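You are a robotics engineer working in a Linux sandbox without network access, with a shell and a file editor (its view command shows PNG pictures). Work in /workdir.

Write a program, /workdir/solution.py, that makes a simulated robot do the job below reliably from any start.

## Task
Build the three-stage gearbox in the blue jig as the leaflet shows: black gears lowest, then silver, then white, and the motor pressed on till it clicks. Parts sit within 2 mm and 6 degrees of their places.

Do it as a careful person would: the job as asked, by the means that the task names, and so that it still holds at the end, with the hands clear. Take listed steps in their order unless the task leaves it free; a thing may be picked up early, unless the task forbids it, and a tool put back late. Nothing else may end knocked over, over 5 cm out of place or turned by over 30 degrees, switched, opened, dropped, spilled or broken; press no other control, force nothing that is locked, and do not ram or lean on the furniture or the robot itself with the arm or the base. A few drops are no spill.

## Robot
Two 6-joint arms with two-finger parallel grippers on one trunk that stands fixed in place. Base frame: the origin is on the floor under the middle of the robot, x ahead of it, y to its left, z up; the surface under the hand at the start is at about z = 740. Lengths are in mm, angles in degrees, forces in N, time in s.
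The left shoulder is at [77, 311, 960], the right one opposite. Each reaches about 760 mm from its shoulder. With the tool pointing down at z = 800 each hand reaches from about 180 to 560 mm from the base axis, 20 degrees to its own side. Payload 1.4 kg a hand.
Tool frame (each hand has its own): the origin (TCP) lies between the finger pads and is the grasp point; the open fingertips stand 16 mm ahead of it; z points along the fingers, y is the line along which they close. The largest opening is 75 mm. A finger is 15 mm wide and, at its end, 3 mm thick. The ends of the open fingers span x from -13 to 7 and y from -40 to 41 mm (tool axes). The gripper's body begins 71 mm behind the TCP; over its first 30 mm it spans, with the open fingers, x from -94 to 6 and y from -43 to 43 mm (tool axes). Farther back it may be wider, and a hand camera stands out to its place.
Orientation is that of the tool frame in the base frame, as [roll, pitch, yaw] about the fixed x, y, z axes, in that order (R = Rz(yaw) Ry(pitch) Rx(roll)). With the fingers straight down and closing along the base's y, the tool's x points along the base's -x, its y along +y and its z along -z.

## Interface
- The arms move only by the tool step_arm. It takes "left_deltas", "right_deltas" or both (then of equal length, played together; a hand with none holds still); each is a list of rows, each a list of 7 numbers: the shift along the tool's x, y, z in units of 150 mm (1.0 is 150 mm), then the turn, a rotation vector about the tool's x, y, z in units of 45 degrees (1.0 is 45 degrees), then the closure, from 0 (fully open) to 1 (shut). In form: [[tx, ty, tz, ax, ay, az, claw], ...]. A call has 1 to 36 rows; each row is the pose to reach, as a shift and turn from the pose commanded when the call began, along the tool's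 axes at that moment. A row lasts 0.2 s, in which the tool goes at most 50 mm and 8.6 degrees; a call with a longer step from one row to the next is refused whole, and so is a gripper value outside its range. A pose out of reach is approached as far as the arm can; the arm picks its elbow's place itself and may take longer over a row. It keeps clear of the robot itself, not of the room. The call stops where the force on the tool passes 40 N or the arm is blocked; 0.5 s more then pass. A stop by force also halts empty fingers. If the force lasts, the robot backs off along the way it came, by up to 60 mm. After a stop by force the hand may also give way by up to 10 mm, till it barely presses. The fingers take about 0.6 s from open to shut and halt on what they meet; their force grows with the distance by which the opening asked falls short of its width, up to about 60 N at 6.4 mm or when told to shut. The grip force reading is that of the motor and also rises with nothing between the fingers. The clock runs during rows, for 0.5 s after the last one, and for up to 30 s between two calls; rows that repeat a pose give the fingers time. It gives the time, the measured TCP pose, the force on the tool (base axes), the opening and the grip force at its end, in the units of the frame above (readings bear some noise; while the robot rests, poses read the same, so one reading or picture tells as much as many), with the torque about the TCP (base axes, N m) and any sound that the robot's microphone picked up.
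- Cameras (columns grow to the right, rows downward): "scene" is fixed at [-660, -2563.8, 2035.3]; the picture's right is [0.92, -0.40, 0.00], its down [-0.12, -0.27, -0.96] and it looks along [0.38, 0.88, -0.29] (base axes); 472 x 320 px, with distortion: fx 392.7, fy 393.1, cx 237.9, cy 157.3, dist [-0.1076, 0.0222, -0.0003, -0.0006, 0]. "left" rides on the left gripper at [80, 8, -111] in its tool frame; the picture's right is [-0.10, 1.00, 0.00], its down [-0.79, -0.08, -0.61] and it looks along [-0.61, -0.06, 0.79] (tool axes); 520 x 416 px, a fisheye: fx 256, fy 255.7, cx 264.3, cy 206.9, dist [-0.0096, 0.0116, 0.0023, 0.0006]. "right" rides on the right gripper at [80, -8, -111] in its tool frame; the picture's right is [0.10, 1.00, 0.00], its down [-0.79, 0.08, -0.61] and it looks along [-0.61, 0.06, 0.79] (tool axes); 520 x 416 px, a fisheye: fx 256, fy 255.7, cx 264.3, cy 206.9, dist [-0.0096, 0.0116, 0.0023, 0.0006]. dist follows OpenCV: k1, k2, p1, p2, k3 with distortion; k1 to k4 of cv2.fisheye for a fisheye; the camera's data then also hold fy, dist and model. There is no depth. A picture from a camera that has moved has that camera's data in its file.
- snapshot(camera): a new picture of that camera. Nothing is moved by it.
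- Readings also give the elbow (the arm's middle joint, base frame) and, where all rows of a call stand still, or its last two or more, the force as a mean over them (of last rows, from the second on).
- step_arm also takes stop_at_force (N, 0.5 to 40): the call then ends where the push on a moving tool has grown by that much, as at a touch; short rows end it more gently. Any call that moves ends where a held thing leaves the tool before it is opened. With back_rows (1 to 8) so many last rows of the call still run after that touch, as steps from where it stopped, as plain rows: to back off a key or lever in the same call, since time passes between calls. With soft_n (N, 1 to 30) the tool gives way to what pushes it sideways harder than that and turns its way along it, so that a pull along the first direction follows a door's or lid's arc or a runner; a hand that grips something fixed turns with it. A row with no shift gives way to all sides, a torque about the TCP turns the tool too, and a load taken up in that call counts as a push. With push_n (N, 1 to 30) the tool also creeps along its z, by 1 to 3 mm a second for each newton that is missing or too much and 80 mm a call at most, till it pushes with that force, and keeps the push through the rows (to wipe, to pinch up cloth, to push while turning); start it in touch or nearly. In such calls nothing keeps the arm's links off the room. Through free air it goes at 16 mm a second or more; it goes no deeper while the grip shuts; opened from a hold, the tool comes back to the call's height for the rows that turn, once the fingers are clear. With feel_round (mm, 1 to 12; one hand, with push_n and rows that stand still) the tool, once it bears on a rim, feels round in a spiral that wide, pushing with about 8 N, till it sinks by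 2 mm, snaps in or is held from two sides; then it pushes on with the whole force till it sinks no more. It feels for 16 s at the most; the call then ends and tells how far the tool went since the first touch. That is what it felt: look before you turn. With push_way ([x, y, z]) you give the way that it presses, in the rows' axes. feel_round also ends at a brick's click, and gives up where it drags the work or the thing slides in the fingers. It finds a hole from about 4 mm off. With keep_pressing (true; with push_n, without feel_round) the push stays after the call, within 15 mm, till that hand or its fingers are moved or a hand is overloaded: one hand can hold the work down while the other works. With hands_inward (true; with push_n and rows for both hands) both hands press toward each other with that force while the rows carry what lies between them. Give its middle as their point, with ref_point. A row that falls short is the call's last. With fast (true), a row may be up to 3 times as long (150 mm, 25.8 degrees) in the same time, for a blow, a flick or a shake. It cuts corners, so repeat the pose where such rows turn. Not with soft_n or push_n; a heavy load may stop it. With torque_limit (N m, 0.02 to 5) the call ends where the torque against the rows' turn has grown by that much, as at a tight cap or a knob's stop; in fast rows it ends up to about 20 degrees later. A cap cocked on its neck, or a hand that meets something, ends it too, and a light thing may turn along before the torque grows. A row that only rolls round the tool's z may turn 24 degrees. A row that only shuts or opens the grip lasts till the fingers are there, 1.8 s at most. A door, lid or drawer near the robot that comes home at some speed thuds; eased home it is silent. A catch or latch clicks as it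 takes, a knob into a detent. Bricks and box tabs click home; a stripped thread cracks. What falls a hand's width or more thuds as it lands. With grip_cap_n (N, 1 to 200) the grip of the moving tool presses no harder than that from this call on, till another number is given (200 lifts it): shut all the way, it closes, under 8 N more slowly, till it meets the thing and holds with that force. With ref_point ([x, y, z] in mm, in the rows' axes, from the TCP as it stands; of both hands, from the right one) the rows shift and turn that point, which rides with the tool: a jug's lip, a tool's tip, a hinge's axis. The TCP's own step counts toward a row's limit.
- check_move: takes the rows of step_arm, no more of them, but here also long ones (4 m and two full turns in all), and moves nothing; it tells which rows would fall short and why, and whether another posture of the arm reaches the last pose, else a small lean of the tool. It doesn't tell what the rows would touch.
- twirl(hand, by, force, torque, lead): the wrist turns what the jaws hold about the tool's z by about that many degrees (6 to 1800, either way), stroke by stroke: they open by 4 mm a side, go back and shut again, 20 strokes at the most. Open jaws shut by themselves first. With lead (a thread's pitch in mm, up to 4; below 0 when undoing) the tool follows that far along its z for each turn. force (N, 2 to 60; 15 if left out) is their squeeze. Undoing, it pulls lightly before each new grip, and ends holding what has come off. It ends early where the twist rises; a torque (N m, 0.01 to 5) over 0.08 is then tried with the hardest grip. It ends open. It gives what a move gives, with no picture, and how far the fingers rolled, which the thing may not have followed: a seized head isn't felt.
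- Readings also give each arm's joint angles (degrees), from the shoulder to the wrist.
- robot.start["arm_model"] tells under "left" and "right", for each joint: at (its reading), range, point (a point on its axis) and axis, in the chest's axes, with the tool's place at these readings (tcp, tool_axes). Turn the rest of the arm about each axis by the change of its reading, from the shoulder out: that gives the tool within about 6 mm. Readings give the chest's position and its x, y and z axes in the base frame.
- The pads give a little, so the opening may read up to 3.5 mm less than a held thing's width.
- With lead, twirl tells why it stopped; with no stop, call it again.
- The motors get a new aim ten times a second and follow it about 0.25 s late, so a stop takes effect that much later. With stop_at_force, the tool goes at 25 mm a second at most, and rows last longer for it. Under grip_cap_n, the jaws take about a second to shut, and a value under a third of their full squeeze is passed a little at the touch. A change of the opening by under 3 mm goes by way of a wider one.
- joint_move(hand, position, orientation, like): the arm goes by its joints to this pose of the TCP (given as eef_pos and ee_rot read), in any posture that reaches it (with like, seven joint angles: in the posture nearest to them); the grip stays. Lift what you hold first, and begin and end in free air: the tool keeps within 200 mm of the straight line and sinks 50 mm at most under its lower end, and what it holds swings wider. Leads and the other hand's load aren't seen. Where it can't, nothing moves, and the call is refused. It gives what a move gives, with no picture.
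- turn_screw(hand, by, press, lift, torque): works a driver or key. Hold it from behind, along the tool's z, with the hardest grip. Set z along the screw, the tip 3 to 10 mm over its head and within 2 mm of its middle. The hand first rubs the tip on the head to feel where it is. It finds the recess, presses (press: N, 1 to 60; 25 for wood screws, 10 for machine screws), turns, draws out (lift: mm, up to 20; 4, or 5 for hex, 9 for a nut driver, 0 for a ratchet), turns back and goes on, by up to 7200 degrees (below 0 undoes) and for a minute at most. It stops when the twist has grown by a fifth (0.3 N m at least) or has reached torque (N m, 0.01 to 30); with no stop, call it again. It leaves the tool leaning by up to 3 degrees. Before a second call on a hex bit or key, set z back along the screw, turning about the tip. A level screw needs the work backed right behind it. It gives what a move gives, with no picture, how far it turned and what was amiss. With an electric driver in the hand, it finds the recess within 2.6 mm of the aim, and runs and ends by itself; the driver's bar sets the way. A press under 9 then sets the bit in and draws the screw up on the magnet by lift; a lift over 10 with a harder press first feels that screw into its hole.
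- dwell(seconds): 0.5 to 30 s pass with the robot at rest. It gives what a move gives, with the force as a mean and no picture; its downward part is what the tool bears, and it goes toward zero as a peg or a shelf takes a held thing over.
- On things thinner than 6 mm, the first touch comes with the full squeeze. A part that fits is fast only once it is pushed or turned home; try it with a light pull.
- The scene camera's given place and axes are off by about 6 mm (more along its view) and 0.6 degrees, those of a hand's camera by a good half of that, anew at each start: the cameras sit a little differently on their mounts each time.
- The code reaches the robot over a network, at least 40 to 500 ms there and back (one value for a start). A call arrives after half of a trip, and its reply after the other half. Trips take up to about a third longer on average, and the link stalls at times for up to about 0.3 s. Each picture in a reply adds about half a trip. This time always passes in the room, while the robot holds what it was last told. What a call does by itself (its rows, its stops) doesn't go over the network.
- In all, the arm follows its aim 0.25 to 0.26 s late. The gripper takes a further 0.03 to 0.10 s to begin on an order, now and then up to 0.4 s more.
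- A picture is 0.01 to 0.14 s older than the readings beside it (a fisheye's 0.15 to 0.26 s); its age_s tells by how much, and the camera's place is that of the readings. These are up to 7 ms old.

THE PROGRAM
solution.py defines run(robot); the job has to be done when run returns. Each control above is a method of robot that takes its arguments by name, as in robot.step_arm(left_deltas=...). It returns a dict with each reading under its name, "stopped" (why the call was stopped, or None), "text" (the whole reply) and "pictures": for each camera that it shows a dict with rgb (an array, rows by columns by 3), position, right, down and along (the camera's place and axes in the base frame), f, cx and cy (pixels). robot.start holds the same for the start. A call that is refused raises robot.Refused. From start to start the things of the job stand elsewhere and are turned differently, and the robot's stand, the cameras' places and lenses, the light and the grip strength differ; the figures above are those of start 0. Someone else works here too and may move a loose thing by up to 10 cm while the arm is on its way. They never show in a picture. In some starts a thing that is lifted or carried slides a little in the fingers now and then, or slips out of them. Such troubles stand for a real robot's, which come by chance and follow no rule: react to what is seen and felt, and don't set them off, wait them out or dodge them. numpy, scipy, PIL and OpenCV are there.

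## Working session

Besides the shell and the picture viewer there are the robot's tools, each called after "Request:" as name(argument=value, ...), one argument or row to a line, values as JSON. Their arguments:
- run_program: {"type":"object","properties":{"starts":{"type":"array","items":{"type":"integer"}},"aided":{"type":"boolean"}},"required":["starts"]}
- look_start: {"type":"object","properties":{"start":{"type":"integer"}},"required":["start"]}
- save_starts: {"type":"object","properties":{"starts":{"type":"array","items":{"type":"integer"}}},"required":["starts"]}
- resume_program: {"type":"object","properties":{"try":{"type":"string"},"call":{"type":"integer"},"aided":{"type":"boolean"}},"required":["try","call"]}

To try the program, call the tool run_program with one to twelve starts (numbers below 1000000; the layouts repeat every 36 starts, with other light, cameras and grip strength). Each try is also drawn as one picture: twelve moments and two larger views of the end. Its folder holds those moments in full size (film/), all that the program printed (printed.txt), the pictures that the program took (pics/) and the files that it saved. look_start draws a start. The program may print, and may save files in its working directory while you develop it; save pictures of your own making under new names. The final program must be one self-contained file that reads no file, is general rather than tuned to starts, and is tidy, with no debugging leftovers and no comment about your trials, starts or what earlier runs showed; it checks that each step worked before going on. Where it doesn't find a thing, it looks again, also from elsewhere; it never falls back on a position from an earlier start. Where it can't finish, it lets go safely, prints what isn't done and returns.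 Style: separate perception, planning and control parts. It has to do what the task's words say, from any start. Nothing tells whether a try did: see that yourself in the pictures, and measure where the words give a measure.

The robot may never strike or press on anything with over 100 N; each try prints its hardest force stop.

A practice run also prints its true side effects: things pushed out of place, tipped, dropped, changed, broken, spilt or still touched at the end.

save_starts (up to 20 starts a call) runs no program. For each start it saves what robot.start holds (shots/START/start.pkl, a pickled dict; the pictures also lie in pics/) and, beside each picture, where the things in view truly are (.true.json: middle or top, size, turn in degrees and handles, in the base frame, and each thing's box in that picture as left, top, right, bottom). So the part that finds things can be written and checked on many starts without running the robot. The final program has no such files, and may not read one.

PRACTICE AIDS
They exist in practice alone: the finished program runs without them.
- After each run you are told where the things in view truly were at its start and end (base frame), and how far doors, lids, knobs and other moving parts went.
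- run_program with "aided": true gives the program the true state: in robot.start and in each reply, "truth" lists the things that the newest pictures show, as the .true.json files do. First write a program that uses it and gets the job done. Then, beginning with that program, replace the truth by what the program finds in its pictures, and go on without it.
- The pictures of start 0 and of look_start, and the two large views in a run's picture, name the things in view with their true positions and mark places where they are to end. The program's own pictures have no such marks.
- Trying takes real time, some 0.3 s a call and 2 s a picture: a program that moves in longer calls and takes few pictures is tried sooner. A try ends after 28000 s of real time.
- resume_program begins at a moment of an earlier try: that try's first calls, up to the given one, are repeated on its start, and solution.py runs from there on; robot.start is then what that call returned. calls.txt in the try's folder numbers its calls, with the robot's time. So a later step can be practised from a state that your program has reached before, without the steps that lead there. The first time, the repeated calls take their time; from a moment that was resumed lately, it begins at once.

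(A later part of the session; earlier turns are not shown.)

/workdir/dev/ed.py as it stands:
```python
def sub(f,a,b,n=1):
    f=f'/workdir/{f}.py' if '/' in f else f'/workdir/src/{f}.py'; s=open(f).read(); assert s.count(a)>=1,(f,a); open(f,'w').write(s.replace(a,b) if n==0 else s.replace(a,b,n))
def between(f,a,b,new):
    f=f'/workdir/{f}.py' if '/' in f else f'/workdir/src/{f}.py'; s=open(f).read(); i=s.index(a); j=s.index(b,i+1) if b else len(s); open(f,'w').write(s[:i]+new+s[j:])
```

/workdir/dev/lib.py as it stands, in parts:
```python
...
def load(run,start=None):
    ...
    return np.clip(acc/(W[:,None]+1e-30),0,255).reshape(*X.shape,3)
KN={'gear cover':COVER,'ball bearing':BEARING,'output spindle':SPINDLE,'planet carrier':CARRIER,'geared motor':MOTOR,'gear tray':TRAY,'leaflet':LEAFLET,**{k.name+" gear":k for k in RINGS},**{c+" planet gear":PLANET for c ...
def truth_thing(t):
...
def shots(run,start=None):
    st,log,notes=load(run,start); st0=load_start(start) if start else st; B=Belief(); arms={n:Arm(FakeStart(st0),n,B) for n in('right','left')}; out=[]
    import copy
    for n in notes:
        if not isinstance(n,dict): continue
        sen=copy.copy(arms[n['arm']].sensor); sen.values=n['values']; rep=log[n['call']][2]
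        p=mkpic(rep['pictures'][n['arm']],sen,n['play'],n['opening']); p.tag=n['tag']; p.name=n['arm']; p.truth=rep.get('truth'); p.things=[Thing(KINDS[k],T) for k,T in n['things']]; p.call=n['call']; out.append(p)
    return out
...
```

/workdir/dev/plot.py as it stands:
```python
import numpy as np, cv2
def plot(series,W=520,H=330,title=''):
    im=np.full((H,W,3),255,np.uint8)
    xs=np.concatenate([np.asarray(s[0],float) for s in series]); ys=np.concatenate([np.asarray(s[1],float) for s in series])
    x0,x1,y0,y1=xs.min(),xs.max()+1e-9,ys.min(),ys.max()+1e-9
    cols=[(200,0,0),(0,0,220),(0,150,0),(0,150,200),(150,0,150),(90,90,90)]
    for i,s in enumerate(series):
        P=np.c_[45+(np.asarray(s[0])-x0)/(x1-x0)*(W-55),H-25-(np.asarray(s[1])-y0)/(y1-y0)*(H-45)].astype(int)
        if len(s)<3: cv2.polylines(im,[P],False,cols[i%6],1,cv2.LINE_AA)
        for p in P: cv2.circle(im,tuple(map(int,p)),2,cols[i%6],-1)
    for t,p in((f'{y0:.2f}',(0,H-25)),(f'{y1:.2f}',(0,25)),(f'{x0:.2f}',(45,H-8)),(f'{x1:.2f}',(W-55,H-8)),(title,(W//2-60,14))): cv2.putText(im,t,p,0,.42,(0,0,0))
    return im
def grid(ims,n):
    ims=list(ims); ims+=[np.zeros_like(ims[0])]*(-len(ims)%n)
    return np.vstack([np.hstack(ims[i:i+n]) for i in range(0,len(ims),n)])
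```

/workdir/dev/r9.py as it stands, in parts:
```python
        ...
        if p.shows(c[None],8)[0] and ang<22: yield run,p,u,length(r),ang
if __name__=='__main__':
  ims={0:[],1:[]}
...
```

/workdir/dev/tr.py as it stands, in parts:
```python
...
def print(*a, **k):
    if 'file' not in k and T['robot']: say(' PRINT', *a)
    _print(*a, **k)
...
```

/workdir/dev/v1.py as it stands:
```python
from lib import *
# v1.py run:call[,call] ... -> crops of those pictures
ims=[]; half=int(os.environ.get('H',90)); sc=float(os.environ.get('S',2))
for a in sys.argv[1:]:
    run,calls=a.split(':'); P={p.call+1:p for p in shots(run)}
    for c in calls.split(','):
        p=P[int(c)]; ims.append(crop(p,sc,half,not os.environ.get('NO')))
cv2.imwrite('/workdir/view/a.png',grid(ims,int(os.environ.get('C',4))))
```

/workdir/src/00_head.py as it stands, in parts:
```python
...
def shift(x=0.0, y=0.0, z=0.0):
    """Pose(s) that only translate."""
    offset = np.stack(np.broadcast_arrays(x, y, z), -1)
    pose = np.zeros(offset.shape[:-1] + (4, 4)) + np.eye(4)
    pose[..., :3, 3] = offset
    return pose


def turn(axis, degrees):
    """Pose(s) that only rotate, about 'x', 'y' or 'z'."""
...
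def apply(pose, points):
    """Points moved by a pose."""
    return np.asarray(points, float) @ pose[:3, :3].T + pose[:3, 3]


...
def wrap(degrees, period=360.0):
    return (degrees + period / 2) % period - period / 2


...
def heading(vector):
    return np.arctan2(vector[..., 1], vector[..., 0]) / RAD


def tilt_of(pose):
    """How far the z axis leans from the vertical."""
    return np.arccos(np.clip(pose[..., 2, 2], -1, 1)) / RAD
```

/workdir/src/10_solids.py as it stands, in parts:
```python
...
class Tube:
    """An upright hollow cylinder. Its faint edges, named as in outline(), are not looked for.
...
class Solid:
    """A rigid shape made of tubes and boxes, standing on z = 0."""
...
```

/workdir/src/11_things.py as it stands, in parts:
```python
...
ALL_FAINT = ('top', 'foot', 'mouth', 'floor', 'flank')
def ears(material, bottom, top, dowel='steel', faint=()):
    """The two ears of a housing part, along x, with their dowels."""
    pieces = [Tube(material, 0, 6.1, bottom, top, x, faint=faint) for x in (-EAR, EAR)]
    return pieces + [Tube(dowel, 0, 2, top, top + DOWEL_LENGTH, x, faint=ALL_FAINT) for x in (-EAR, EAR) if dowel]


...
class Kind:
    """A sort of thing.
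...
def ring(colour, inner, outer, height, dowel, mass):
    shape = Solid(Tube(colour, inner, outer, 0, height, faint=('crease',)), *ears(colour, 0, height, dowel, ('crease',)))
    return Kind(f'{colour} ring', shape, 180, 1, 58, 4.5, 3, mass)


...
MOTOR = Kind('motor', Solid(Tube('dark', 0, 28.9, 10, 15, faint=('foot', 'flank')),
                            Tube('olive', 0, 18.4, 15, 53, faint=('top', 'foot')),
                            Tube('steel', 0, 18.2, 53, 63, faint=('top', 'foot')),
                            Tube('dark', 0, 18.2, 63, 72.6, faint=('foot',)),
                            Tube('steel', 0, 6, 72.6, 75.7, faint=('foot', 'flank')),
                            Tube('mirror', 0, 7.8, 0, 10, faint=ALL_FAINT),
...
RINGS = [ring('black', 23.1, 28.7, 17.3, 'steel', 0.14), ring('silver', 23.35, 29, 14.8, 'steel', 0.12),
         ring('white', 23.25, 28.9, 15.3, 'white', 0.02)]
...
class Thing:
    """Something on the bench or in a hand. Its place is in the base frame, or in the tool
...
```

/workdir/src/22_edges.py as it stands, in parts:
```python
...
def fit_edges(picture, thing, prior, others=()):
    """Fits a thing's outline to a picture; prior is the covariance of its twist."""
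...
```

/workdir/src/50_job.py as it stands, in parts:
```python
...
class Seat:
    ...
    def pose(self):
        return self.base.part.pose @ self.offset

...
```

View /workdir/view/a.png

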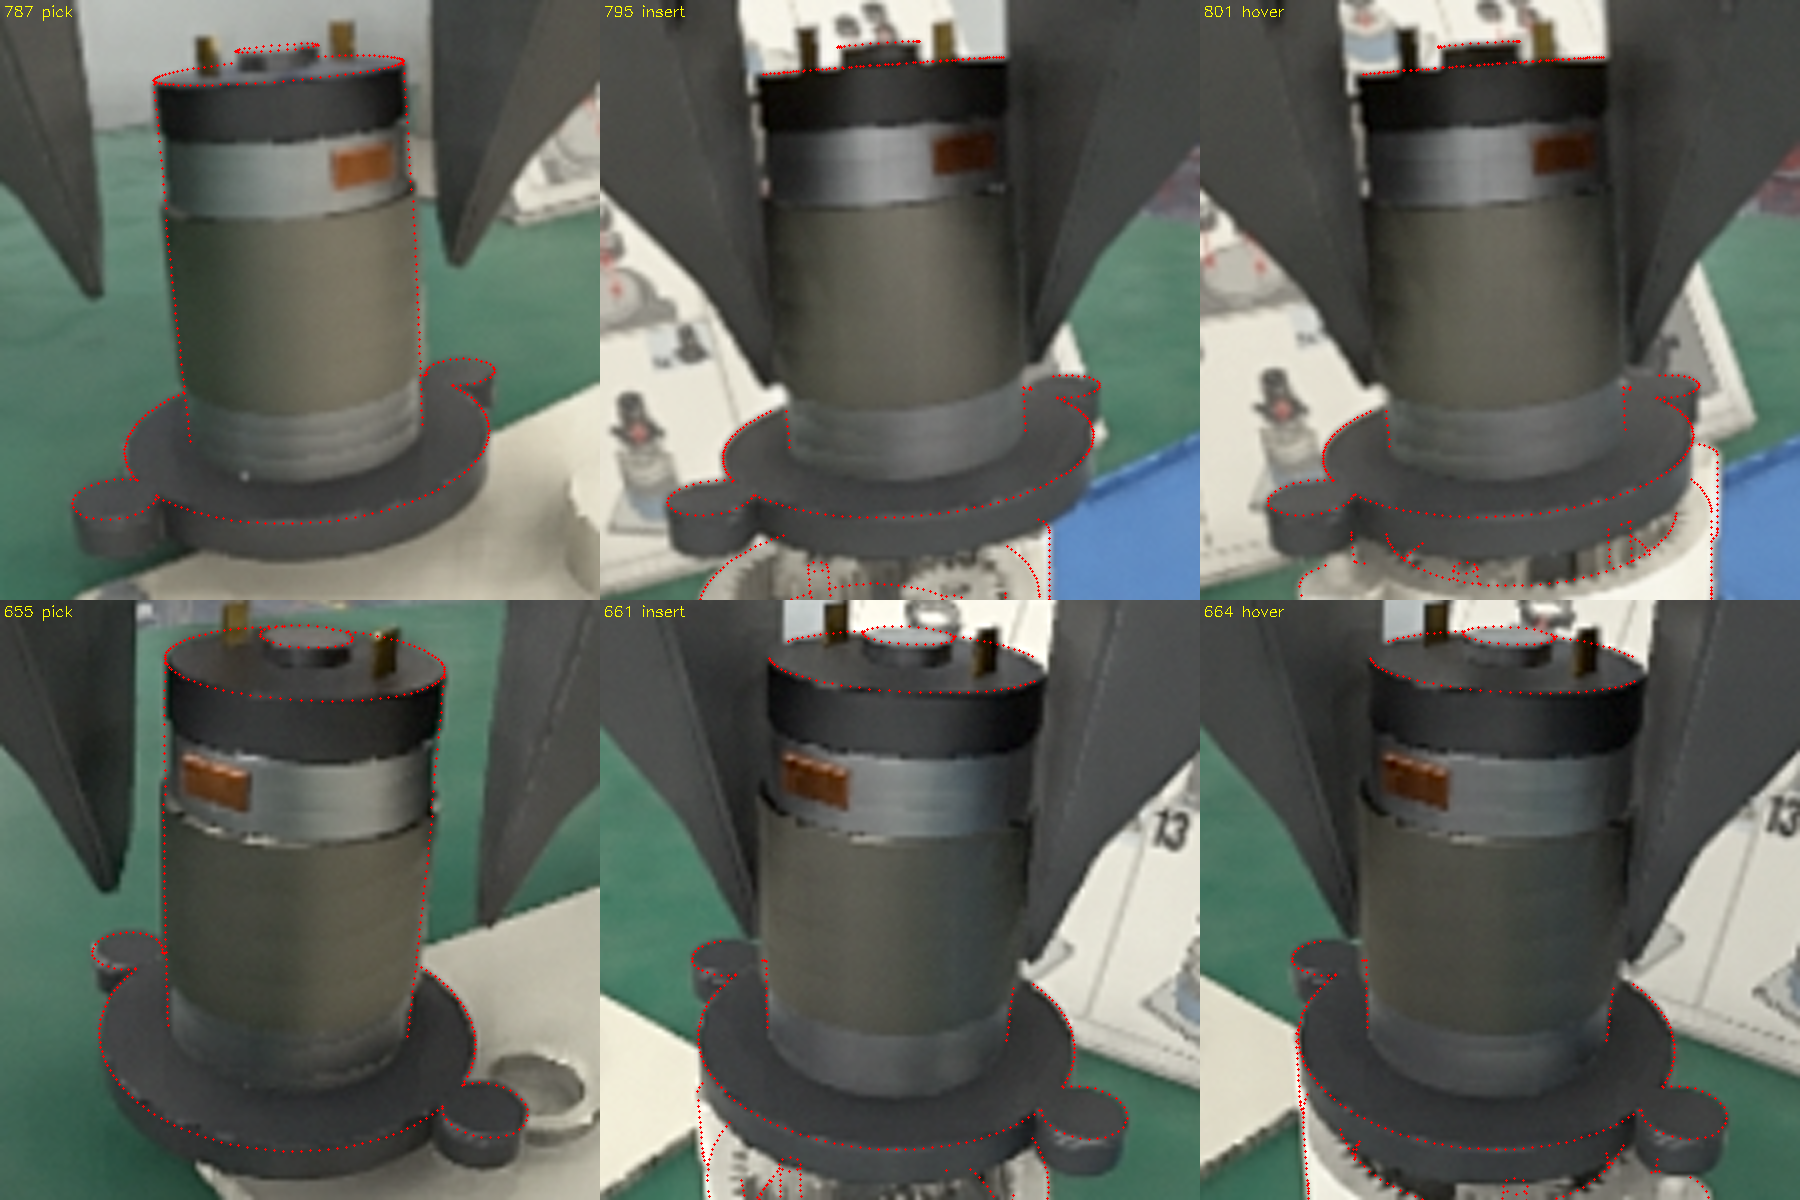

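```bash
cd /workdir/dev && sed -n 60,90p lib.py; ls ../runs | tr '\n' ' '; grep -l "held motor\|pick motor" ../runs/*/trace.txt
```

```text
    for n in notes:
        if not isinstance(n,dict): continue
        sen=copy.copy(arms[n['arm']].sensor); sen.values=n['values']; rep=log[n['call']][2]
        p=mkpic(rep['pictures'][n['arm']],sen,n['play'],n['opening']); p.tag=n['tag']; p.name=n['arm']; p.truth=rep.get('truth'); p.things=[Thing(KINDS[k],T) for k,T in n['things']]; p.call=n['call']; out.append(p)
    return out
def crop(p,sc=3,half=60,marks=True,gamma=.75):
    c=p.project(p.things[-1].middle()) if p.things else p.project(apply(p.tool,[0,0,14]))
    ts=p.things if marks and p.things else [Thing(PLANET,shift(z=-1000))]
    return draw(p,ts,sc,half,gamma,f'{p.call} {p.tag}',c=c)
def load_start(run):
    st=pickle.load(open(f'/workdir/runs/{run}/rec.pkl','rb'))[0]; return st
002_start1 004_start0 005_start0 006_start0 006_start1 006_start2 007_start0 007_start1 008_start1 009_start0 009_start1 009_start20 009_start9 010_start0 010_start1 010_start36 010_start37 011_start0 011_start1 011_start5 012_start10 012_start14 012_start16 012_start17 012_start18 012_start2 012_start20 012_start22 012_start3 012_start4 012_start7 012_start8 013_start14 014_start14 015_start14 016_start14 017_start14 018_start14 019_start14 020_start0 020_start1 020_start2 020_start3 021_start3 022_start0 022_start3 022_start4 023_start3 024_start1 024_start14 024_start20 024_start4 025_start0 025_start1 025_start14 025_start18 025_start20 025_start3 025_start4 025_start7 026_start0 026_start10 026_start11 026_start13 026_start14 026_start16 026_start17 026_start18 026_start2 026_start22 026_start5 026_start9 027_start37 027_start38 027_start41 027_start47 027_start52 027_start53 027_start54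 027_start58 028_start74 028_start79 029_start75 029_start80 030_start75 030_start80 031_start73 031_start74 031_start77 031_start83 031_start88 031_start89 031_start90 031_start94 c024_start1 c024_start14 c024_start20 c024_start4 c025_start0 c025_start1 c025_start14 c025_start18 c025_start20 c025_start3 c025_start4 c025_start7 ../runs/025_start1/trace.txt
../runs/025_start3/trace.txt
../runs/026_start10/trace.txt
../runs/026_start18/trace.txt
../runs/026_start2/trace.txt
../runs/027_start37/trace.txt
../runs/027_start38/trace.txt
../runs/027_start47/trace.txt
../runs/027_start53/trace.txt
../runs/027_start54/trace.txt
../runs/031_start73/trace.txt
../runs/031_start74/trace.txt
../runs/031_start83/trace.txt
../runs/031_start88/trace.txt
../runs/031_start90/trace.txt
../runs/031_start94/trace.txt
```

```bash
cd /workdir/dev && cat > m1.py <<'E'
from lib import *
cv2.setNumThreads(1)
import os
def data():
    if os.path.exists('/tmp/motor.pkl'): return pickle.load(open('/tmp/motor.pkl','rb'))
    out=[]
    for run in ['025_start1','025_start3','026_start10','026_start18','026_start2','027_start37','027_start38','027_start47','027_start53','027_start54']+[f'031_start{s}' for s in(73,74,83,88,90,94)]:
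        n=0
        for p in shots(run):
            m=[t for t in p.things if t.kind is MOTOR]
            if m and p.tag in('inspect','pick','insert','hover') and n<6:
                n+=1; p.sensor.belief=None; p.run=run; p.motor=m[-1].pose; p.ring=[t.pose for t in p.things if t.kind is RINGS[2]]; p.things=None; out.append(p)
    pickle.dump(out,open('/tmp/motor.pkl','wb')); return out
def motor(fb=10,ft=15,fr=28.9,ob=23,ot=53,orad=18.4,ct=72.6,cb=63,cr=18.2,bt=75.7,mode=1):
    if mode==0: return MOTOR
    return replace(MOTOR,shape=Solid(Tube('dark',0,fr,fb,ft,faint=('crease',)),Tube('steel',0,orad-.2,ft,ob,faint=('top','foot')),Tube('olive',0,orad,ob,ot,faint=('foot',) if mode<3 else ()),Tube('steel',0,cr,ot,cb,faint=('top','foot')),
        Tube('dark',0,cr,cb,ct,faint=('crease',) if mode>1 else ()),Tube('steel',0,6,ct,bt,faint=('foot','flank')),Tube('mirror',0,7.8,0,fb,faint=ALL_FAINT),*ears('dark',fb,ft,None,('crease',))))
def run(P,k,spread=(2,2,2,2,2,3)):
    return [fit_edges(p,Thing(k,p.motor),np.diag(spread)**2.) for p in P]
def errors(P,F):
    E=[]
    for p,f in zip(P,F):
        T={u['name']:u for u in p.truth or []}
        if p.ring and 'geared motor' in T and 'white ring gear' in T:
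            r=fit_edges(p,Thing(RINGS[2],p.ring[-1]),np.diag([.4,.4,.2,.1,.1,.4])**2.,[Thing(MOTOR,f.pose)]).pose; a,b=T['geared motor'],T['white ring gear']
            d=apply(f.pose,(0,0,38.5))-apply(r,(0,0,10.5))-(np.array(a['centre'])-b['centre']); az=turn('z',-heading(f.pose[:3,3]-p.eye))[:3,:3]
            E.append([*az@d,wrap(heading(f.pose[:3,0])-heading(r[:3,0])-a['yaw']+b['yaw'],180),tilt_of(f.pose)-a['tilt'],p.run=='031_start83'])
    return np.array(E)
if __name__=='__main__':
    P=data(); print(len(P))
    for mode in (0,1,2,3):
        F=run(P,motor(mode=mode)); E=errors(P,F); print(mode,np.mean([f.support for f in F]).round(3),np.min([f.support for f in F]).round(2),len(E),E[:,:5].mean(0),E[:,:5].std(0),E[E[:,5]>0,:5].mean(0))
    base=dict(fb=10,ft=15,fr=28.9,ob=23,ot=53,orad=18.4,ct=72.6,cb=63,cr=18.2,bt=75.7)
    for k in base:
        print(k,[(round(base[k]+d,1),np.mean([f.support for f in run(P[::2],motor(**{**base,k:base[k]+d},mode=3))]).round(3).item()) for d in ((-1.5,-.7,0,.7,1.5) if k not in('fr','orad','cr') else (-.3,0,.3,.6))])
E
time python3 m1.py
```

```text
80
0 0.657 0.33 28 [-0.03  0.1   1.94 -0.47  0.33] [2.19 0.48 3.75 1.45 0.64] [-1.49  0.08  1.2  -3.55  1.05]
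1 0.643 0.3 28 [-0.45  0.1   1.74  0.16  0.32] [1.4  0.49 3.91 0.72 1.03] [ 0.96  0.05 -0.15 -0.33  0.16]
2 0.639 0.32 28 [-0.32  0.13  1.68  0.07  0.47] [1.44 0.49 3.92 0.57 1.17] [ 0.82  0.07 -0.02 -0.24  0.02]
3 0.597 0.3 28 [-0.32  0.14  1.68  0.06  0.53] [1.44 0.49 3.92 0.56 1.28] [ 0.79  0.08  0.   -0.28  0.01]
fb [(8.5, 0.6399999856948853), (9.3, 0.6330000162124634), (10, 0.6140000224113464), (10.7, 0.6039999723434448), (11.5, 0.5740000009536743)]
ft [(13.5, 0.578000009059906), (14.3, 0.5960000157356262), (15, 0.6140000224113464), (15.7, 0.6269999742507935), (16.5, 0.6119999885559082)]
fr [(28.6, 0.621999979019165), (28.9, 0.6140000224113464), (29.2, 0.5929999947547913), (29.5, 0.5669999718666077)]
ob [(21.5, 0.6200000047683716), (22.3, 0.6179999709129333), (23, 0.6140000224113464), (23.7, 0.6100000143051147), (24.5, 0.6110000014305115)]
ot [(51.5, 0.6000000238418579), (52.3, 0.6140000224113464), (53, 0.6140000224113464), (53.7, 0.628000020980835), (54.5, 0.628000020980835)]
orad [(18.1, 0.6050000190734863), (18.4, 0.6140000224113464), (18.7, 0.6269999742507935), (19.0, 0.6259999871253967)]
ct [(71.1, 0.5849999785423279), (71.9, 0.6119999885559082), (72.6, 0.6140000224113464), (73.3, 0.6050000190734863), (74.1, 0.5640000104904175)]
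cb [(61.5, 0.6200000047683716), (62.3, 0.6169999837875366), (63, 0.6140000224113464), (63.7, 0.6259999871253967), (64.5, 0.6510000228881836)]
cr [(17.9, 0.6140000224113464), (18.2, 0.6140000224113464), (18.5, 0.6119999885559082), (18.8, 0.6159999966621399)]
bt [(74.2, 0.5870000123977661), (75.0, 0.6010000109672546), (75.7, 0.6140000224113464), (76.4, 0.6029999852180481), (77.2, 0.5870000123977661)]
real	1m41.673s
user	1m39.638s
sys	0m1.853s
```

```bash
cd /workdir/dev && cat > m2.py <<'E'
from m1 import *
P=data(); Q=P[::3]+P[1::7]
base=dict(ft=16.8,fr=28.7,ob=23,ot=55.2,orad=18.8,ct=74,cb=66,cr=18.4,bt=77.1)
for p in P: p.motor=p.motor@shift(z=-1.3)
def score(b,mode=3): return np.mean([f.support for f in run(Q,motor(**b,mode=mode))])
best=score(base)
for it in range(2):
    for k in base:
        s=(.2 if k in('fr','orad','cr') else .6)/(1+it*.5)
        for sg in (1,-1):
            moved=False
            for _ in range(4):
                b={**base,k:round(base[k]+sg*s,2)}; v=score(b)
                if v<=best+.001: break
                best,base,moved=v,b,True
            if moved: break
    print(round(best,3),base)
for mode in (1,2,3):
    F=run(P,motor(**base,mode=mode)); E=errors(P,F); G=E[abs(E[:,2])<5]; print(mode,np.percentile([f.support for f in F],[0,10,50]),len(G),G[:,:5].mean(0),G[:,:5].std(0),E[E[:,5]>0,:5].mean(0))
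print([(p.run[4:],p.call,p.tag[:3],round(float(f.support),2)) for p,f in zip(P,F) if f.support<.5])
E
time python3 m2.py
```

```text
0.7 {'ft': 16.8, 'fr': 28.7, 'ob': 23, 'ot': 54.6, 'orad': 18.8, 'ct': 74, 'cb': 66, 'cr': 18.2, 'bt': 77.1}
0.708 {'ft': 16.8, 'fr': 28.7, 'ob': 23.4, 'ot': 55.0, 'orad': 18.93, 'ct': 74, 'cb': 66, 'cr': 18.2, 'bt': 77.1}
1 [0.32 0.45 0.82] 27 [ 0.71  0.14 -0.57 -0.05  0.15] [0.69 0.43 1.18 0.57 0.46] [ 1.38  0.03 -1.76 -0.41 -0.05]
2 [0.34 0.45 0.82] 27 [ 0.69  0.15 -0.55 -0.09  0.15] [0.68 0.44 1.16 0.53 0.41] [ 1.22  0.04 -1.63 -0.42 -0.08]
3 [0.34 0.41 0.75] 27 [ 0.69  0.15 -0.56 -0.09  0.15] [0.67 0.44 1.16 0.53 0.41] [ 1.21  0.04 -1.62 -0.42 -0.07]
[('start18', 770, 'ins', 0.36), ('start18', 774, 'pic', 0.35), ('start18', 783, 'ins', 0.44), ('start18', 788, 'pic', 0.43), ('start18', 796, 'ins', 0.45), ('start18', 801, 'pic', 0.37), ('start54', 705, 'ins', 0.39), ('start54', 709, 'pic', 0.37), ('start54', 717, 'ins', 0.34), ('start54', 767, 'ins', 0.37), ('start54', 820, 'ins', 0.41), ('start54', 824, 'pic', 0.35)]
real	1m5.676s
user	1m1.371s
sys	0m4.267s
```

```bash
cd /workdir/dev && sed -n 205,222p ../runs/031_start83/trace.txt | cut -c1-170; H=110 S=2 C=3 NO=1 python3 v1.py 031_start83:326,376,436,552,555,571
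```

```text
 323 == STEP 7 black ring clock 632 cpu 30 []
 323   plan black ring -1.54 [ 295.8 -255.9  740. ] yaw 150.0 tilt 0.0 right pitch 8 cost 1.2  
 326      see inspect black ring 0.43/0 BAD [ 291.8 -255.8  741.5] yaw -32.3 tilt 0.4 TRUE bl [291.0, -255.0] z740 yaw 146 tilt 0
 335   GONE black ring [ 295.81 -255.88  751.4 ] TRUE bl [291.0, -255.0] z740 yaw 146 tilt 0
 335  SURVEY
 373   plan black ring -1.34 [ 267.4 -254.4  740. ] yaw 135.0 tilt 0.0 right pitch 8 cost 1.2  
 377      see inspect black ring 0.42/0 BAD [ 292.1 -256.2  740.5] yaw 147.2 tilt 0.4 TRUE bl [291.0, -255.0] z740 yaw 146 tilt 0
 386   GONE black ring [ 267.42 -254.43  751.4 ] TRUE bl [291.0, -255.0] z740 yaw 146 tilt 0
 386  SURVEY
 424   plan black ring -1.58 [ 291.7 -253.6  740. ] yaw 150.0 tilt 0.0 right pitch 8 cost 1.2  
 428      see inspect black ring 0.51/0  [ 292.4 -255.3  740.1] yaw 147.2 tilt 1.4 TRUE bl [291.0, -255.0] z740 yaw 146 tilt 0
 428  PRINT The black ring is tried again: it could not be taken.
 428  RECOVER {'regrip': False} False
 429     grip 72.0 -> 71.4 [ 291.92 -253.19  803.96]
 433   plan black ring -1.17 [ 295.3 -256.2  740. ] yaw 150.0 tilt 0.0 right pitch 8 cost 1.2  
 436      see inspect black ring 0.50/0  [ 292.6 -256.2  740.6] yaw -33.6 tilt 1.5 TRUE bl [291.0, -255.0] z740 yaw 146 tilt 0
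 436   plan black ring -1.21 [ 292.6 -256.2  740.6] yaw -33.6 tilt 1.5 right pitch 9 cost 1.2  
 438      settle 0.84 in 0 [ 1.23 -0.27  0.62  0.06 -0.43  0.01] [ 1.23 -0.27  0.62  0.06 -0.43  0.01]Traceback (most recent call last):
  File "/workdir/dev/v1.py", line 7, in <module>
    p=P[int(c)]; ims.append(crop(p,sc,half,not os.environ.get('NO')))
      ~^^^^^^^^
KeyError: 376
```

```bash
cd /workdir/dev && python3 - <<'E'
from ed import *
between('11_things',"MOTOR = Kind(","PLANET = Kind(","""MOTOR = Kind('motor', Solid(Tube('dark', 0, 28.8, 10, 16.8, faint=('crease',)),
                            Tube('steel', 0, 18.7, 16.8, 23.4, faint=('top', 'foot')),
                            Tube('olive', 0, 18.9, 23.4, 55, faint=('foot',)),
                            Tube('steel', 0, 18.2, 55, 66, faint=('top', 'foot')),
                            Tube('dark', 0, 18.2, 66, 74, faint=('crease',)),
                            Tube('steel', 0, 6, 74, 77.1, faint=('foot', 'flank')),
                            Tube('mirror', 0, 7.8, 0, 10, faint=ALL_FAINT),
                            *ears('dark', 10, 16.8, None, ('crease',))), 180, 1, 38, 29, 4, 0.23, (25, 100))
""")
E
H=90 S=3 C=3 python3 v1.py 031_start83:326,377,436,552,571,596
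```

```text
(no output)
```

View /workdir/view/a.png

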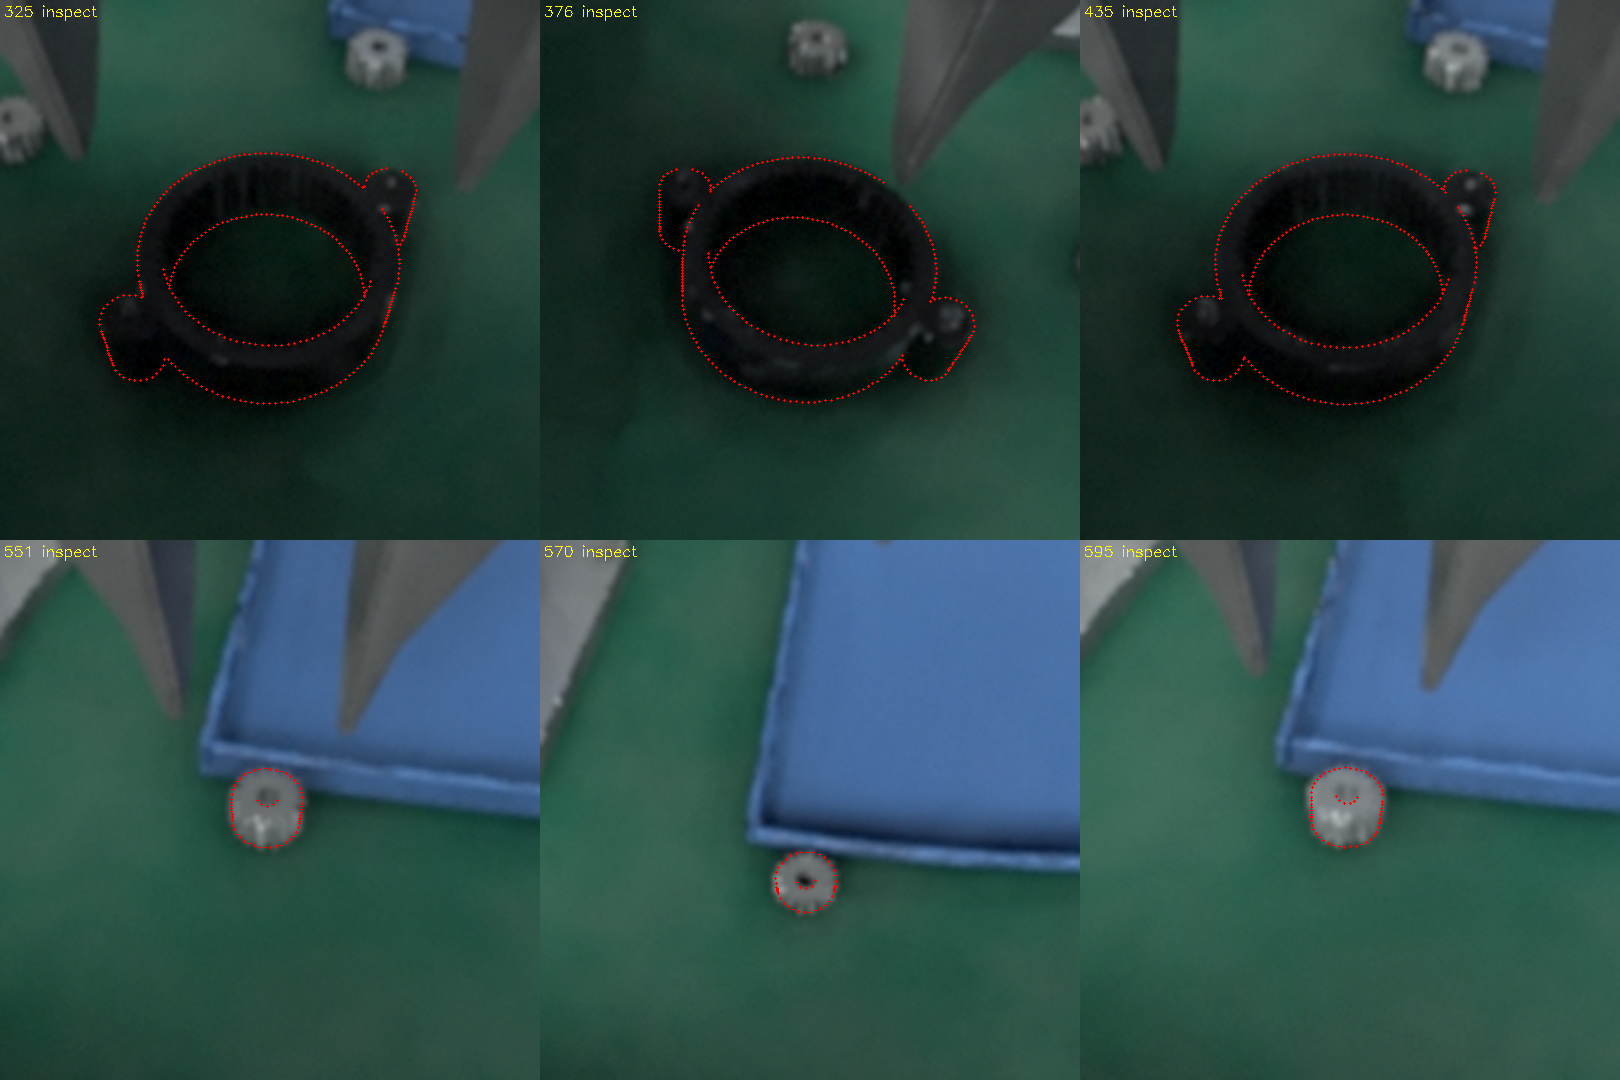

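```bash
cd /workdir && sed -n 430,508p runs/031_start83/trace.txt | grep -v "see .* jig\|see .*ring\|see [a-z]* planet .... *$" | grep -v "see \(hover\|insert\) planet" | cut -c1-170 | head -60
```

```text
 650   plan planet 0.39 [ 377.5 -253.1  741.6] yaw 0.0 tilt 0.1 right pitch 22 cost 2.2  
 652      settle 1.30 in 1 [ 2.87 -0.97  0.07 -0.06 -0.43 -0.25] [-1.25 -1.2  -1.02  0.25  0.53 -0.26]
 654      see pick planet 0.96/3  [ 376.4 -253.   743. ] yaw -0.0 tilt 0.2 TRUE si [377.0, -252.0] z740 yaw -87 tilt 0
 655      settle 0.82 in 1 [-1.75 -0.84 -0.34  0.34  0.45 -0.21] [ 0.18 -0.78  0.06  0.58  0.04 -0.73]
 656     dip 13.6 -> 6.6 [ 376.66 -251.96  763.88] lack 1.35
 657     dip 7.0 -> -0.0 [ 377.08 -251.6   763.93] lack 1.35
 658     dip 7.0 -> 0.0 [ 377.26 -251.62  763.89] lack 1.35
 659     dip 10.0 -> 0.5 [ 377.74 -251.66  763.39] lack 1.35
 659     floor 3.5
 661      settle 0.74 in 1 [ 1.08 -1.42 -1.05  0.09 -0.01 -0.04] [-0.17 -0.29 -1.24  0.65  0.3   0.09]
 662     dip 9.0 -> 14.1  lack 1.20
 665      settle 0.33 in 2 [-1.19 -1.19 -2.15  0.02  0.42 -0.21] [ 1.31  0.29  1.58  0.97 -0.19  0.39]
 666     dip 6.6 -> 10.9  lack 1.05
 668      settle 0.82 in 1 [-1.25 -1.67 -2.47 -0.    0.47 -0.21] [ 1.22 -0.56  1.19  0.61 -0.17 -0.16]
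 669     dip 6.9 -> 10.9  lack 0.90
 671      settle 0.61 in 1 [-0.92 -1.69 -2.16 -0.12  0.37 -0.18] [ 2.22 -0.13  2.71  0.54 -0.46 -0.09]
 672     dip 5.4 -> 8.9  lack 0.75
 675      settle 0.86 in 2 [-1.15 -1.49 -2.16 -0.09  0.39 -0.15] [ 0.17 -0.78 -0.2   0.75  0.14 -1.22]
 676     dip 8.3 -> 10.3  lack 0.60
 677     grip 8.5 -> 13.3 [ 368.12 -253.41  762.45]
 677     take planet tips -0.5
 681      see insert carrier 0.79/6  [ 425.3 -102.4  804.8] yaw -0.5 tilt 0.2 TRUE pl [424.0, -101.0] z805 yaw 150 tilt 0
 681      held planet 0.96/1 0.96  [-0.3 -0.2 -0.3 -0.1  0.2 -0. ] [ 415.  -117.1  839.5] yaw -120.5 tilt 0.5 TRUE si [419.0, -112.0] z835 yaw -70 tilt 1
 681    hover 9.5 [0. 0.] q [29. 21. 95. 41.  0. -1.]
 683      settle 0.76 in 1 [ 1.2  -0.05 -0.34  0.08 -0.21 -0.08] [ 0.53 -0.17 -0.8   0.19  0.08 -0.7 ]
 685      see hover carrier 0.73/6  [ 425.2 -102.5  804.8] yaw -0.5 tilt 0.2 TRUE pl [424.0, -101.0] z805 yaw 150 tilt 0
 685      held planet 0.83/1 0.89  [ 0.2  0.1  0.  -0.   0.1 -0. ] [ 418.  -115.9  833.4] yaw -119.9 tilt 0.7 TRUE si [422.0, -111.0] z828 yaw -70 tilt 2
 686      settle 0.42 in 1 [ 0.23  0.2  -0.66  0.25 -0.   -0.62] [ 0.2  -0.07 -0.69  0.23  0.02 -0.64]
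 687     dip 9.7 -> 1.5 [ -0.89  -0.55 -12.71   0.05   0.35  -0.63] lack 0.60
 689     press 5 [ -1.33  -1.07 -13.6   -0.05   0.48  -0.65] False
 690    hover 9.5 [0. 0.] q [29. 20. 95. 39.  0. -2.]
 692      settle 0.77 in 1 [ 1.01 -0.41 -1.26 -0.01 -0.08 -0.06] [ 0.13  0.3  -1.43  0.28  0.21 -0.94]
 694      see hover carrier 0.79/3  [ 425.  -102.8  804.8] yaw -1.1 tilt 0.2 TRUE pl [424.0, -100.0] z805 yaw 150 tilt 0
 694      held planet 0.72/0 0.72  [ 0.1  0.   0.   0.  -0.  -0. ] [ 418.2 -115.9  834.1] yaw -119.6 tilt 0.9 TRUE si [422.0, -111.0] z829 yaw -70 tilt 2
 694      settle 0.33 in 0 [-0.34  0.04 -1.32  0.28  0.21 -1.57] [-0.34  0.04 -1.32  0.28  0.21 -1.57]
 695     dip 10.3 -> 1.9 [ -1.07  -1.06 -12.87   0.13   0.42  -1.58] lack 0.60
 697     press 5 [ -1.04  -1.47 -13.37   0.1    0.45  -1.64] False
 698    hover 9.5 [-1.42 -0.73] q [29. 20. 95. 40.  1. -2.]
 701      settle 0.35 in 2 [ 0.83 -0.83 -0.57  0.02 -0.24 -0.02] [-0.01 -0.09 -1.03  0.58  0.23 -1.85]
 703      see hover carrier 0.58/2  [ 424.9 -102.8  804.9] yaw -2.0 tilt 0.2 TRUE pl [425.0, -100.0] z805 yaw 150 tilt 0
 703      held planet 0.83/0 0.83  [ 0.   0.   0.   0.1 -0.1  0. ] [ 416.4 -117.   833.6] yaw -119.4 tilt 1.1 TRUE si [420.0, -112.0] z829 yaw -70 tilt 1
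 707      settle 0.42 in 4 [-0.24  0.62 -0.78  0.56  0.3  -2.61] [-0.02 -0.37 -0.91  0.76  0.45 -5.28]
 708     dip 9.9 -> 1.7 [  0.46  -0.3  -12.62   0.46   0.76  -5.3 ] lack 0.60
 710     press 5 [  0.48  -0.74 -13.45   0.5    0.83  -5.37] False
 711    hover 9.5 [1.42 0.73] q [29. 20. 96. 39. -0. -5.]
 712      settle 0.72 in 0 [ 0.65 -0.13 -0.25 -0.01 -0.05 -0.08] [ 0.65 -0.13 -0.25 -0.01 -0.05 -0.08]
 714      see hover carrier 0.80/1  [ 425.  -102.6  804.9] yaw -2.3 tilt 0.2 TRUE pl [425.0, -100.0] z805 yaw 150 tilt 0
 714      held planet 0.94/0 0.88  [ 0.1  0.  -0.   0.1 -0.1  0. ] [ 418.4 -114.5  833.3] yaw -121.9 tilt 0.9 TRUE si [422.0, -110.0] z828 yaw -73 tilt 1
 718      settle 0.38 in 4 [ 0.66 -0.24 -0.44 -0.12  0.1  -0.38] [-0.51 -0.4  -0.98  0.16  0.59 -1.63]
 719     dip 10.0 -> 10.1 [-1.75 -1.24 -4.23  0.39  0.09 -1.65] lack 0.60
 719      settle 0.76 in 0 [ 0.58 -0.42 -1.49  0.37  0.31  0.81] [ 0.58 -0.42 -1.49  0.37  0.31  0.81]
 720     grip 23.0 -> 23.1 [ 413.79 -117.26  840.15]
 723      see has_gone_home planet 0.56/4 
 723      see has_gone_home planet 0.83/1 
 723      see has_gone_home carrier 0.73/5  [ 423.4 -103.7  804.9] yaw -2.2 tilt 0.2 TRUE pl [423.0, -102.0] z805 yaw 147 tilt 0
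 723      see has_gone_home planet 0.45/4 
 723    SEAT planet 0.67/6.7 [3.49 2.19 5.27 3.74 2.73 0.11] [ 414.9 -116.4  819.6] yaw -122.7 tilt 0.2 TRUE si [422.0, -110.0] z819 yaw -72 tilt 0
```

```bash
cd /workdir && sed -n '/STEP 16/,/STEP 17/p' runs/031_start90/trace.txt | grep -v "see .* jig\|see .*ring\|settle" | grep -v "see \(hover\|insert\|has_gone_home\) planet" | cut -c1-170 | head -100
```

```text
 572 == STEP 16 white planet 3 clock 969 cpu 55 []
 572   plan planet 1.33 [ 472.2 -351.   740. ] yaw 0.0 tilt 0.0 right pitch 15 cost 0.7  
 575      see inspect planet 0.73/1  [ 473.2 -352.6  740. ] yaw 0.0 tilt 0.0 TRUE wh [474.0, -354.0] z740 yaw 60 tilt 0
 575   plan planet 1.47 [ 473.2 -352.6  740. ] yaw 0.0 tilt 0.0 right pitch 15 cost 0.7  
 578      see pick planet 0.65/7  [ 473.3 -353.2  740.1] yaw 0.0 tilt 0.0 TRUE wh [474.0, -354.0] z740 yaw 60 tilt 0
 579     dip 13.8 -> 11.3 [ 471.02 -353.9   756.44] lack 0.40
 580     dip 7.0 -> 0.4 [ 471.02 -353.5   756.07] lack 0.40
 580     floor -0.9
 581     grip 8.5 -> 13.8 [ 471.22 -353.52  756.48]
 581     take planet tips -0.2
 585      see insert carrier 0.73/4  [ 525.3 -102.4  819.6] yaw 1.3 tilt 0.0 TRUE pl [527.0, -101.0] z820 yaw -88 tilt 0
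 585      held planet 0.72/1 0.78  [ 0.1  0.1  0.1 -0.1  0.2  0. ] [ 515.5 -113.   855.3] yaw -118.7 tilt 0.3 TRUE wh [517.0, -112.0] z855 yaw 95 tilt 1
 585    hover 9.5 [0. 0.] q [23. 46. 49. 67. -0.  2.]
 588      see hover carrier 0.71/1  [ 525.3 -102.4  819.6] yaw 1.3 tilt 0.1 TRUE pl [527.0, -101.0] z820 yaw -88 tilt 0
 588      held planet 0.82/1 0.83  [-0.  -0.   0.1 -0.1  0.2  0. ] [ 517.5 -116.5  845.4] yaw -118.6 tilt 0.2 TRUE wh [519.0, -115.0] z844 yaw 95 tilt 2
 593     dip 6.5 -> 8.8 [ 0.92  0.95 -2.19  0.35 -0.79 -0.8 ] lack 0.40
 595     grip 23.0 -> 22.7 [ 514.73 -115.93  853.16]
 598      see has_gone_home carrier 0.53/4  [ 524.9 -103.3  819.6] yaw 8.9 tilt 0.0 TRUE pl [525.0, -99.0] z820 yaw -96 tilt 0
 598    SEAT planet 0.81/7.6 [-6.43  5.46  2.77 -1.73  1.68 -0.13] [ 519.8 -118.5  834.3] yaw -110.5 tilt 0.0 TRUE wh [516.0, -111.0] z834 yaw 89 tilt 0
 601      see has_gone_home carrier 0.44/3 BAD [ 524.8 -103.3  819.7] yaw 9.5 tilt 0.0 TRUE pl [525.0, -99.0] z820 yaw -96 tilt 0
 601    SEAT planet 0.83/7.5 [-5.4   4.16  4.41 -2.12  0.12 -0.16] [ 519.6 -118.5  834.4] yaw -110.5 tilt 0.0 TRUE wh [516.0, -111.0] z834 yaw 89 tilt 0
 604      see has_gone_home carrier 0.53/1  [ 524.8 -103.2  819.8] yaw 9.5 tilt 0.1 TRUE pl [525.0, -99.0] z820 yaw -96 tilt 0
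 604    SEAT planet 0.68/7.0 [-5.49  6.3   3.26 -2.62  0.34 -0.09] [ 519.6 -118.5  834.4] yaw -110.5 tilt 0.1 TRUE wh [516.0, -111.0] z834 yaw 89 tilt 0
 604  PRINT The white planet 3 has not gone home.
 604   plan planet 1.47 [ 514.2 -114.3  838.8] yaw -110.7 tilt 2.1 right pitch 13 cost 0.9  
 607      see inspect planet 0.81/1  [ 512.4 -113.8  838.6] yaw -110.7 tilt 3.5 TRUE wh [516.0, -111.0] z834 yaw 89 tilt 0
 607   plan planet 1.47 [ 512.4 -113.8  838.6] yaw -110.7 tilt 3.5 right pitch 12 cost 1.4  
 610      see pick planet 0.75/3  [ 512.6 -112.9  837.6] yaw -110.7 tilt 3.5 TRUE wh [516.0, -111.0] z834 yaw 89 tilt 0
 614     dip 9.1 -> 10.7  lack 0.33
 615     grip 8.5 -> 13.4 [ 512.51 -113.86  854.54]
 615     take planet tips 0.3
 620      see insert carrier 0.42/2 BAD [ 525.  -103.5  819.8] yaw 9.5 tilt 0.1 TRUE pl [525.0, -99.0] z820 yaw -100 tilt 0
 620      held planet 0.88/0 0.88  [-0.4 -0.1 -0.4  0.1 -0.2 -0. ] [ 518.3 -118.4  855.3] yaw -110.4 tilt 0.3 TRUE wh [521.0, -116.0] z852 yaw 71 tilt 3
 620    hover 9.5 [0. 0.] q [22. 47. 48. 67.  0.  4.]
 624      see hover carrier 0.44/2 BAD [ 525.  -103.5  819.8] yaw 9.5 tilt 0.1 TRUE pl [525.0, -99.0] z820 yaw -100 tilt 0
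 624      held planet 0.88/0 0.88  [ 0.1  0.  -0.1  0.1 -0.2 -0. ] [ 521.3 -117.4  850.6] yaw -110.5 tilt 0.9 TRUE wh [524.0, -115.0] z847 yaw 71 tilt 4
 626     dip 10.4 -> 5.6 [ 0.18  0.27 -9.27  0.05 -0.1  -0.37] lack 0.33
 628     press 5 [-0.15  0.71 -9.12 -0.01 -0.14 -0.3 ] False
 629    hover 9.5 [0. 0.] q [22. 47. 48. 67.  0.  3.]
 634      see hover carrier 0.69/2  [ 524.2 -101.8  819.8] yaw 7.4 tilt 0.0 TRUE pl [524.0, -98.0] z820 yaw -101 tilt 0
 634      held planet 0.84/0 0.80  [ 0.  -0.   0.1  0.1 -0.3 -0. ] [ 518.5 -118.3  848.1] yaw -111.6 tilt 0.6 TRUE wh [521.0, -116.0] z845 yaw 70 tilt 3
 641     dip 9.7 -> 5.1 [-0.58  0.   -9.11 -0.64 -0.69  1.07] lack 0.33
 643     press 5 [-0.44  0.13 -8.7  -0.65 -0.77  1.08] False
 644    hover 9.5 [-1.49 -0.59] q [22. 48. 47. 68.  0.  7.]
 646      see hover carrier 0.78/3  [525.2 -99.4 819.8] yaw 1.0 tilt 0.1 TRUE pl [524.0, -99.0] z820 yaw -102 tilt 0
 646      held planet 0.81/0 0.84  [ 0.  -0.  -0.   0.1 -0.2  0. ] [ 517.4 -117.5  848.6] yaw -113.7 tilt 1.1 TRUE wh [521.0, -115.0] z845 yaw 68 tilt 2
 653     dip 8.8 -> 1.8 [  1.77   0.96 -11.49  -1.89  -1.32  -7.46] lack 0.33
 655     press 5 [  2.2    1.16 -11.99  -1.78  -1.49  -7.45] False
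 656    hover 9.5 [1.49 0.59] q [22. 48. 45. 70. -1.  5.]
 659      see hover carrier 0.70/7  [524.7 -99.1 819.9] yaw -2.6 tilt 0.1 TRUE pl [524.0, -99.0] z820 yaw -103 tilt 0
 659      held planet 0.87/0 0.87  [ 0.   0.   0.1  0.  -0.1 -0. ] [ 521.  -114.4  847.8] yaw -119.2 tilt 0.7 TRUE wh [524.0, -113.0] z845 yaw 62 tilt 3
 666     dip 9.0 -> 2.5 [ -1.33  -0.35 -11.05  -1.51  -0.52  -1.56] lack 0.33
 668     press 5 [ -0.92   0.   -10.89  -1.5   -0.62  -1.55] False
 669    hover 9.5 [-0.59  1.49] q [22. 48. 47. 69.  2. 15.]
 674      see hover carrier 0.76/7  [524.7 -99.4 819.9] yaw -3.3 tilt 0.1 TRUE pl [524.0, -99.0] z820 yaw -103 tilt 0
 674      held planet 0.70/0 0.65  [ 0.  0.  0. -0.  0.  0.] [ 515.8 -110.5  849.2] yaw -123.3 tilt 2.3 TRUE wh [518.0, -109.0] z847 yaw 57 tilt 3
 681     dip 10.2 -> 4.4 [  0.83  -1.36 -10.34  -1.65  -1.36  -0.66] lack 0.33
 683     press 5 [  1.17  -0.47 -10.73  -1.67  -1.55  -0.56] False
 684    hover 9.5 [ 0.59 -1.49] q [22. 48. 46. 70.  2. 16.]
 688      see hover carrier 0.69/12  [524.4 -98.8 819.9] yaw -7.7 tilt 0.1 TRUE pl [524.0, -99.0] z820 yaw -103 tilt 0
 688      held planet 0.79/1 0.79  [ 0.1  0.   0.3  0.  -0.3 -0. ] [ 518.5 -115.2  847.2] yaw -125.0 tilt 1.0 TRUE wh [520.0, -114.0] z845 yaw 55 tilt 3
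 695     dip 8.5 -> 2.8 [ -0.98   0.84 -10.21  -1.87  -0.43  -1.88] lack 0.33
 697     press 5 [ -0.34   1.18 -10.33  -1.84  -0.62  -1.86] False
 697  PRINT The white planet 3 is tried again: it does not go in.
 697  RECOVER {'regrip': True} True
 698     grip 8.5 -> 13.3 [-0.39  1.21 -9.72 -1.82 -0.69 -1.86]
 702      held planet 0.89/0 0.89  [ 0.   0.   0.1  0.  -0.1 -0. ] [ 418.4 -241.1  765. ] yaw -119.8 tilt 0.1 TRUE wh [418.0, -240.0] z763 yaw 61 tilt 2
 704     dip 9.1 -> 3.9 [ 94.64 129.66  94.18  -0.06   0.04  -7.75] lack 0.33
 705     grip 29.0 -> 29.3 [ 417.27 -241.64  759.07]
 706   plan planet 1.47 [ 420.  -241.2  740. ] yaw -120.0 tilt 0.0 right pitch 15 cost 2.7  
 709      see inspect planet 0.67/2  [ 420.7 -240.6  740. ] yaw -0.0 tilt 0.0 TRUE wh [420.0, -240.0] z740 yaw 60 tilt 0
 709   plan planet 1.11 [ 420.7 -240.6  740. ] yaw -0.0 tilt 0.0 right pitch 15 cost 0.7  
 712      see pick planet 0.58/4  [ 420.7 -240.2  740.1] yaw -0.0 tilt 0.0 TRUE wh [420.0, -240.0] z740 yaw 60 tilt 0
 714     dip 14.3 -> 11.7 [ 419.11 -241.23  756.61] lack 0.33
 715     dip 7.0 -> 0.4 [ 419.   -241.45  756.2 ] lack 0.33
 715     floor -0.8
 716     grip 8.5 -> 13.4 [ 419.15 -241.43  756.51]
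 716     take planet tips -0.2
 720      see insert carrier 0.61/5  [524.3 -99.  819.9] yaw -8.9 tilt 0.1 TRUE pl [524.0, -99.0] z820 yaw -103 tilt 0
 720      held planet 0.79/1 0.82  [-0.9 -0.3 -0.2 -0.   0.1  0. ] [ 514.4 -114.8  859. ] yaw -128.0 tilt 0.3 TRUE wh [516.0, -113.0] z858 yaw 72 tilt 1
 720    hover 9.5 [0. 0.] q [23. 45. 50. 66.  0.  2.]
 726      see hover carrier 0.64/3  [524.2 -99.1 819.9] yaw -9.5 tilt 0.1 TRUE pl [524.0, -99.0] z820 yaw -103 tilt 0
 726      held planet 0.80/0 0.65  [ 0.   0.   0.1 -0.   0.1  0. ] [ 516.2 -109.5  848.7] yaw -132.5 tilt 1.5 TRUE wh [518.0, -108.0] z847 yaw 67 tilt 1
 728     dip 9.8 -> 4.6 [-0.12  0.6  -9.6  -0.57 -0.23  1.61] lack 0.33
 730     press 5 [ 0.38  1.23 -9.66 -0.51 -0.4   1.65] False
 731    hover 9.5 [0. 0.] q [23. 46. 51. 65.  0.  6.]
 735      see hover carrier 0.72/5  [523.6 -98.5 820. ] yaw -10.5 tilt 0.1 TRUE pl [524.0, -99.0] z820 yaw -103 tilt 0
 735      held planet 0.75/0 0.70  [ 0.   0.   0.1 -0.   0.1  0. ] [ 515.  -111.2  847.4] yaw -131.8 tilt 0.9 TRUE wh [516.0, -110.0] z846 yaw 68 tilt 1
 737     dip 7.8 -> 8.5 [ 1.83  1.09 -3.78 -0.49 -1.68  2.52] lack 0.33
 740     grip 23.0 -> 22.2 [ 514.68 -116.08  855.5 ]
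 743      see has_gone_home carrier 0.55/3  [ 524.9 -100.5  820. ] yaw -7.6 tilt 0.1 TRUE pl [526.0, -100.0] z820 yaw -94 tilt 0
 743    SEAT planet 0.73/0.4 [ 1.26  0.54 -1.16  4.22  2.1   0.02] [ 516.1 -114.2  834.6] yaw -126.4 tilt 0.1 TRUE wh [517.0, -114.0] z834 yaw 68 tilt 0
 743 == STEP 17 white ring clock 1237 cpu 64 []
```

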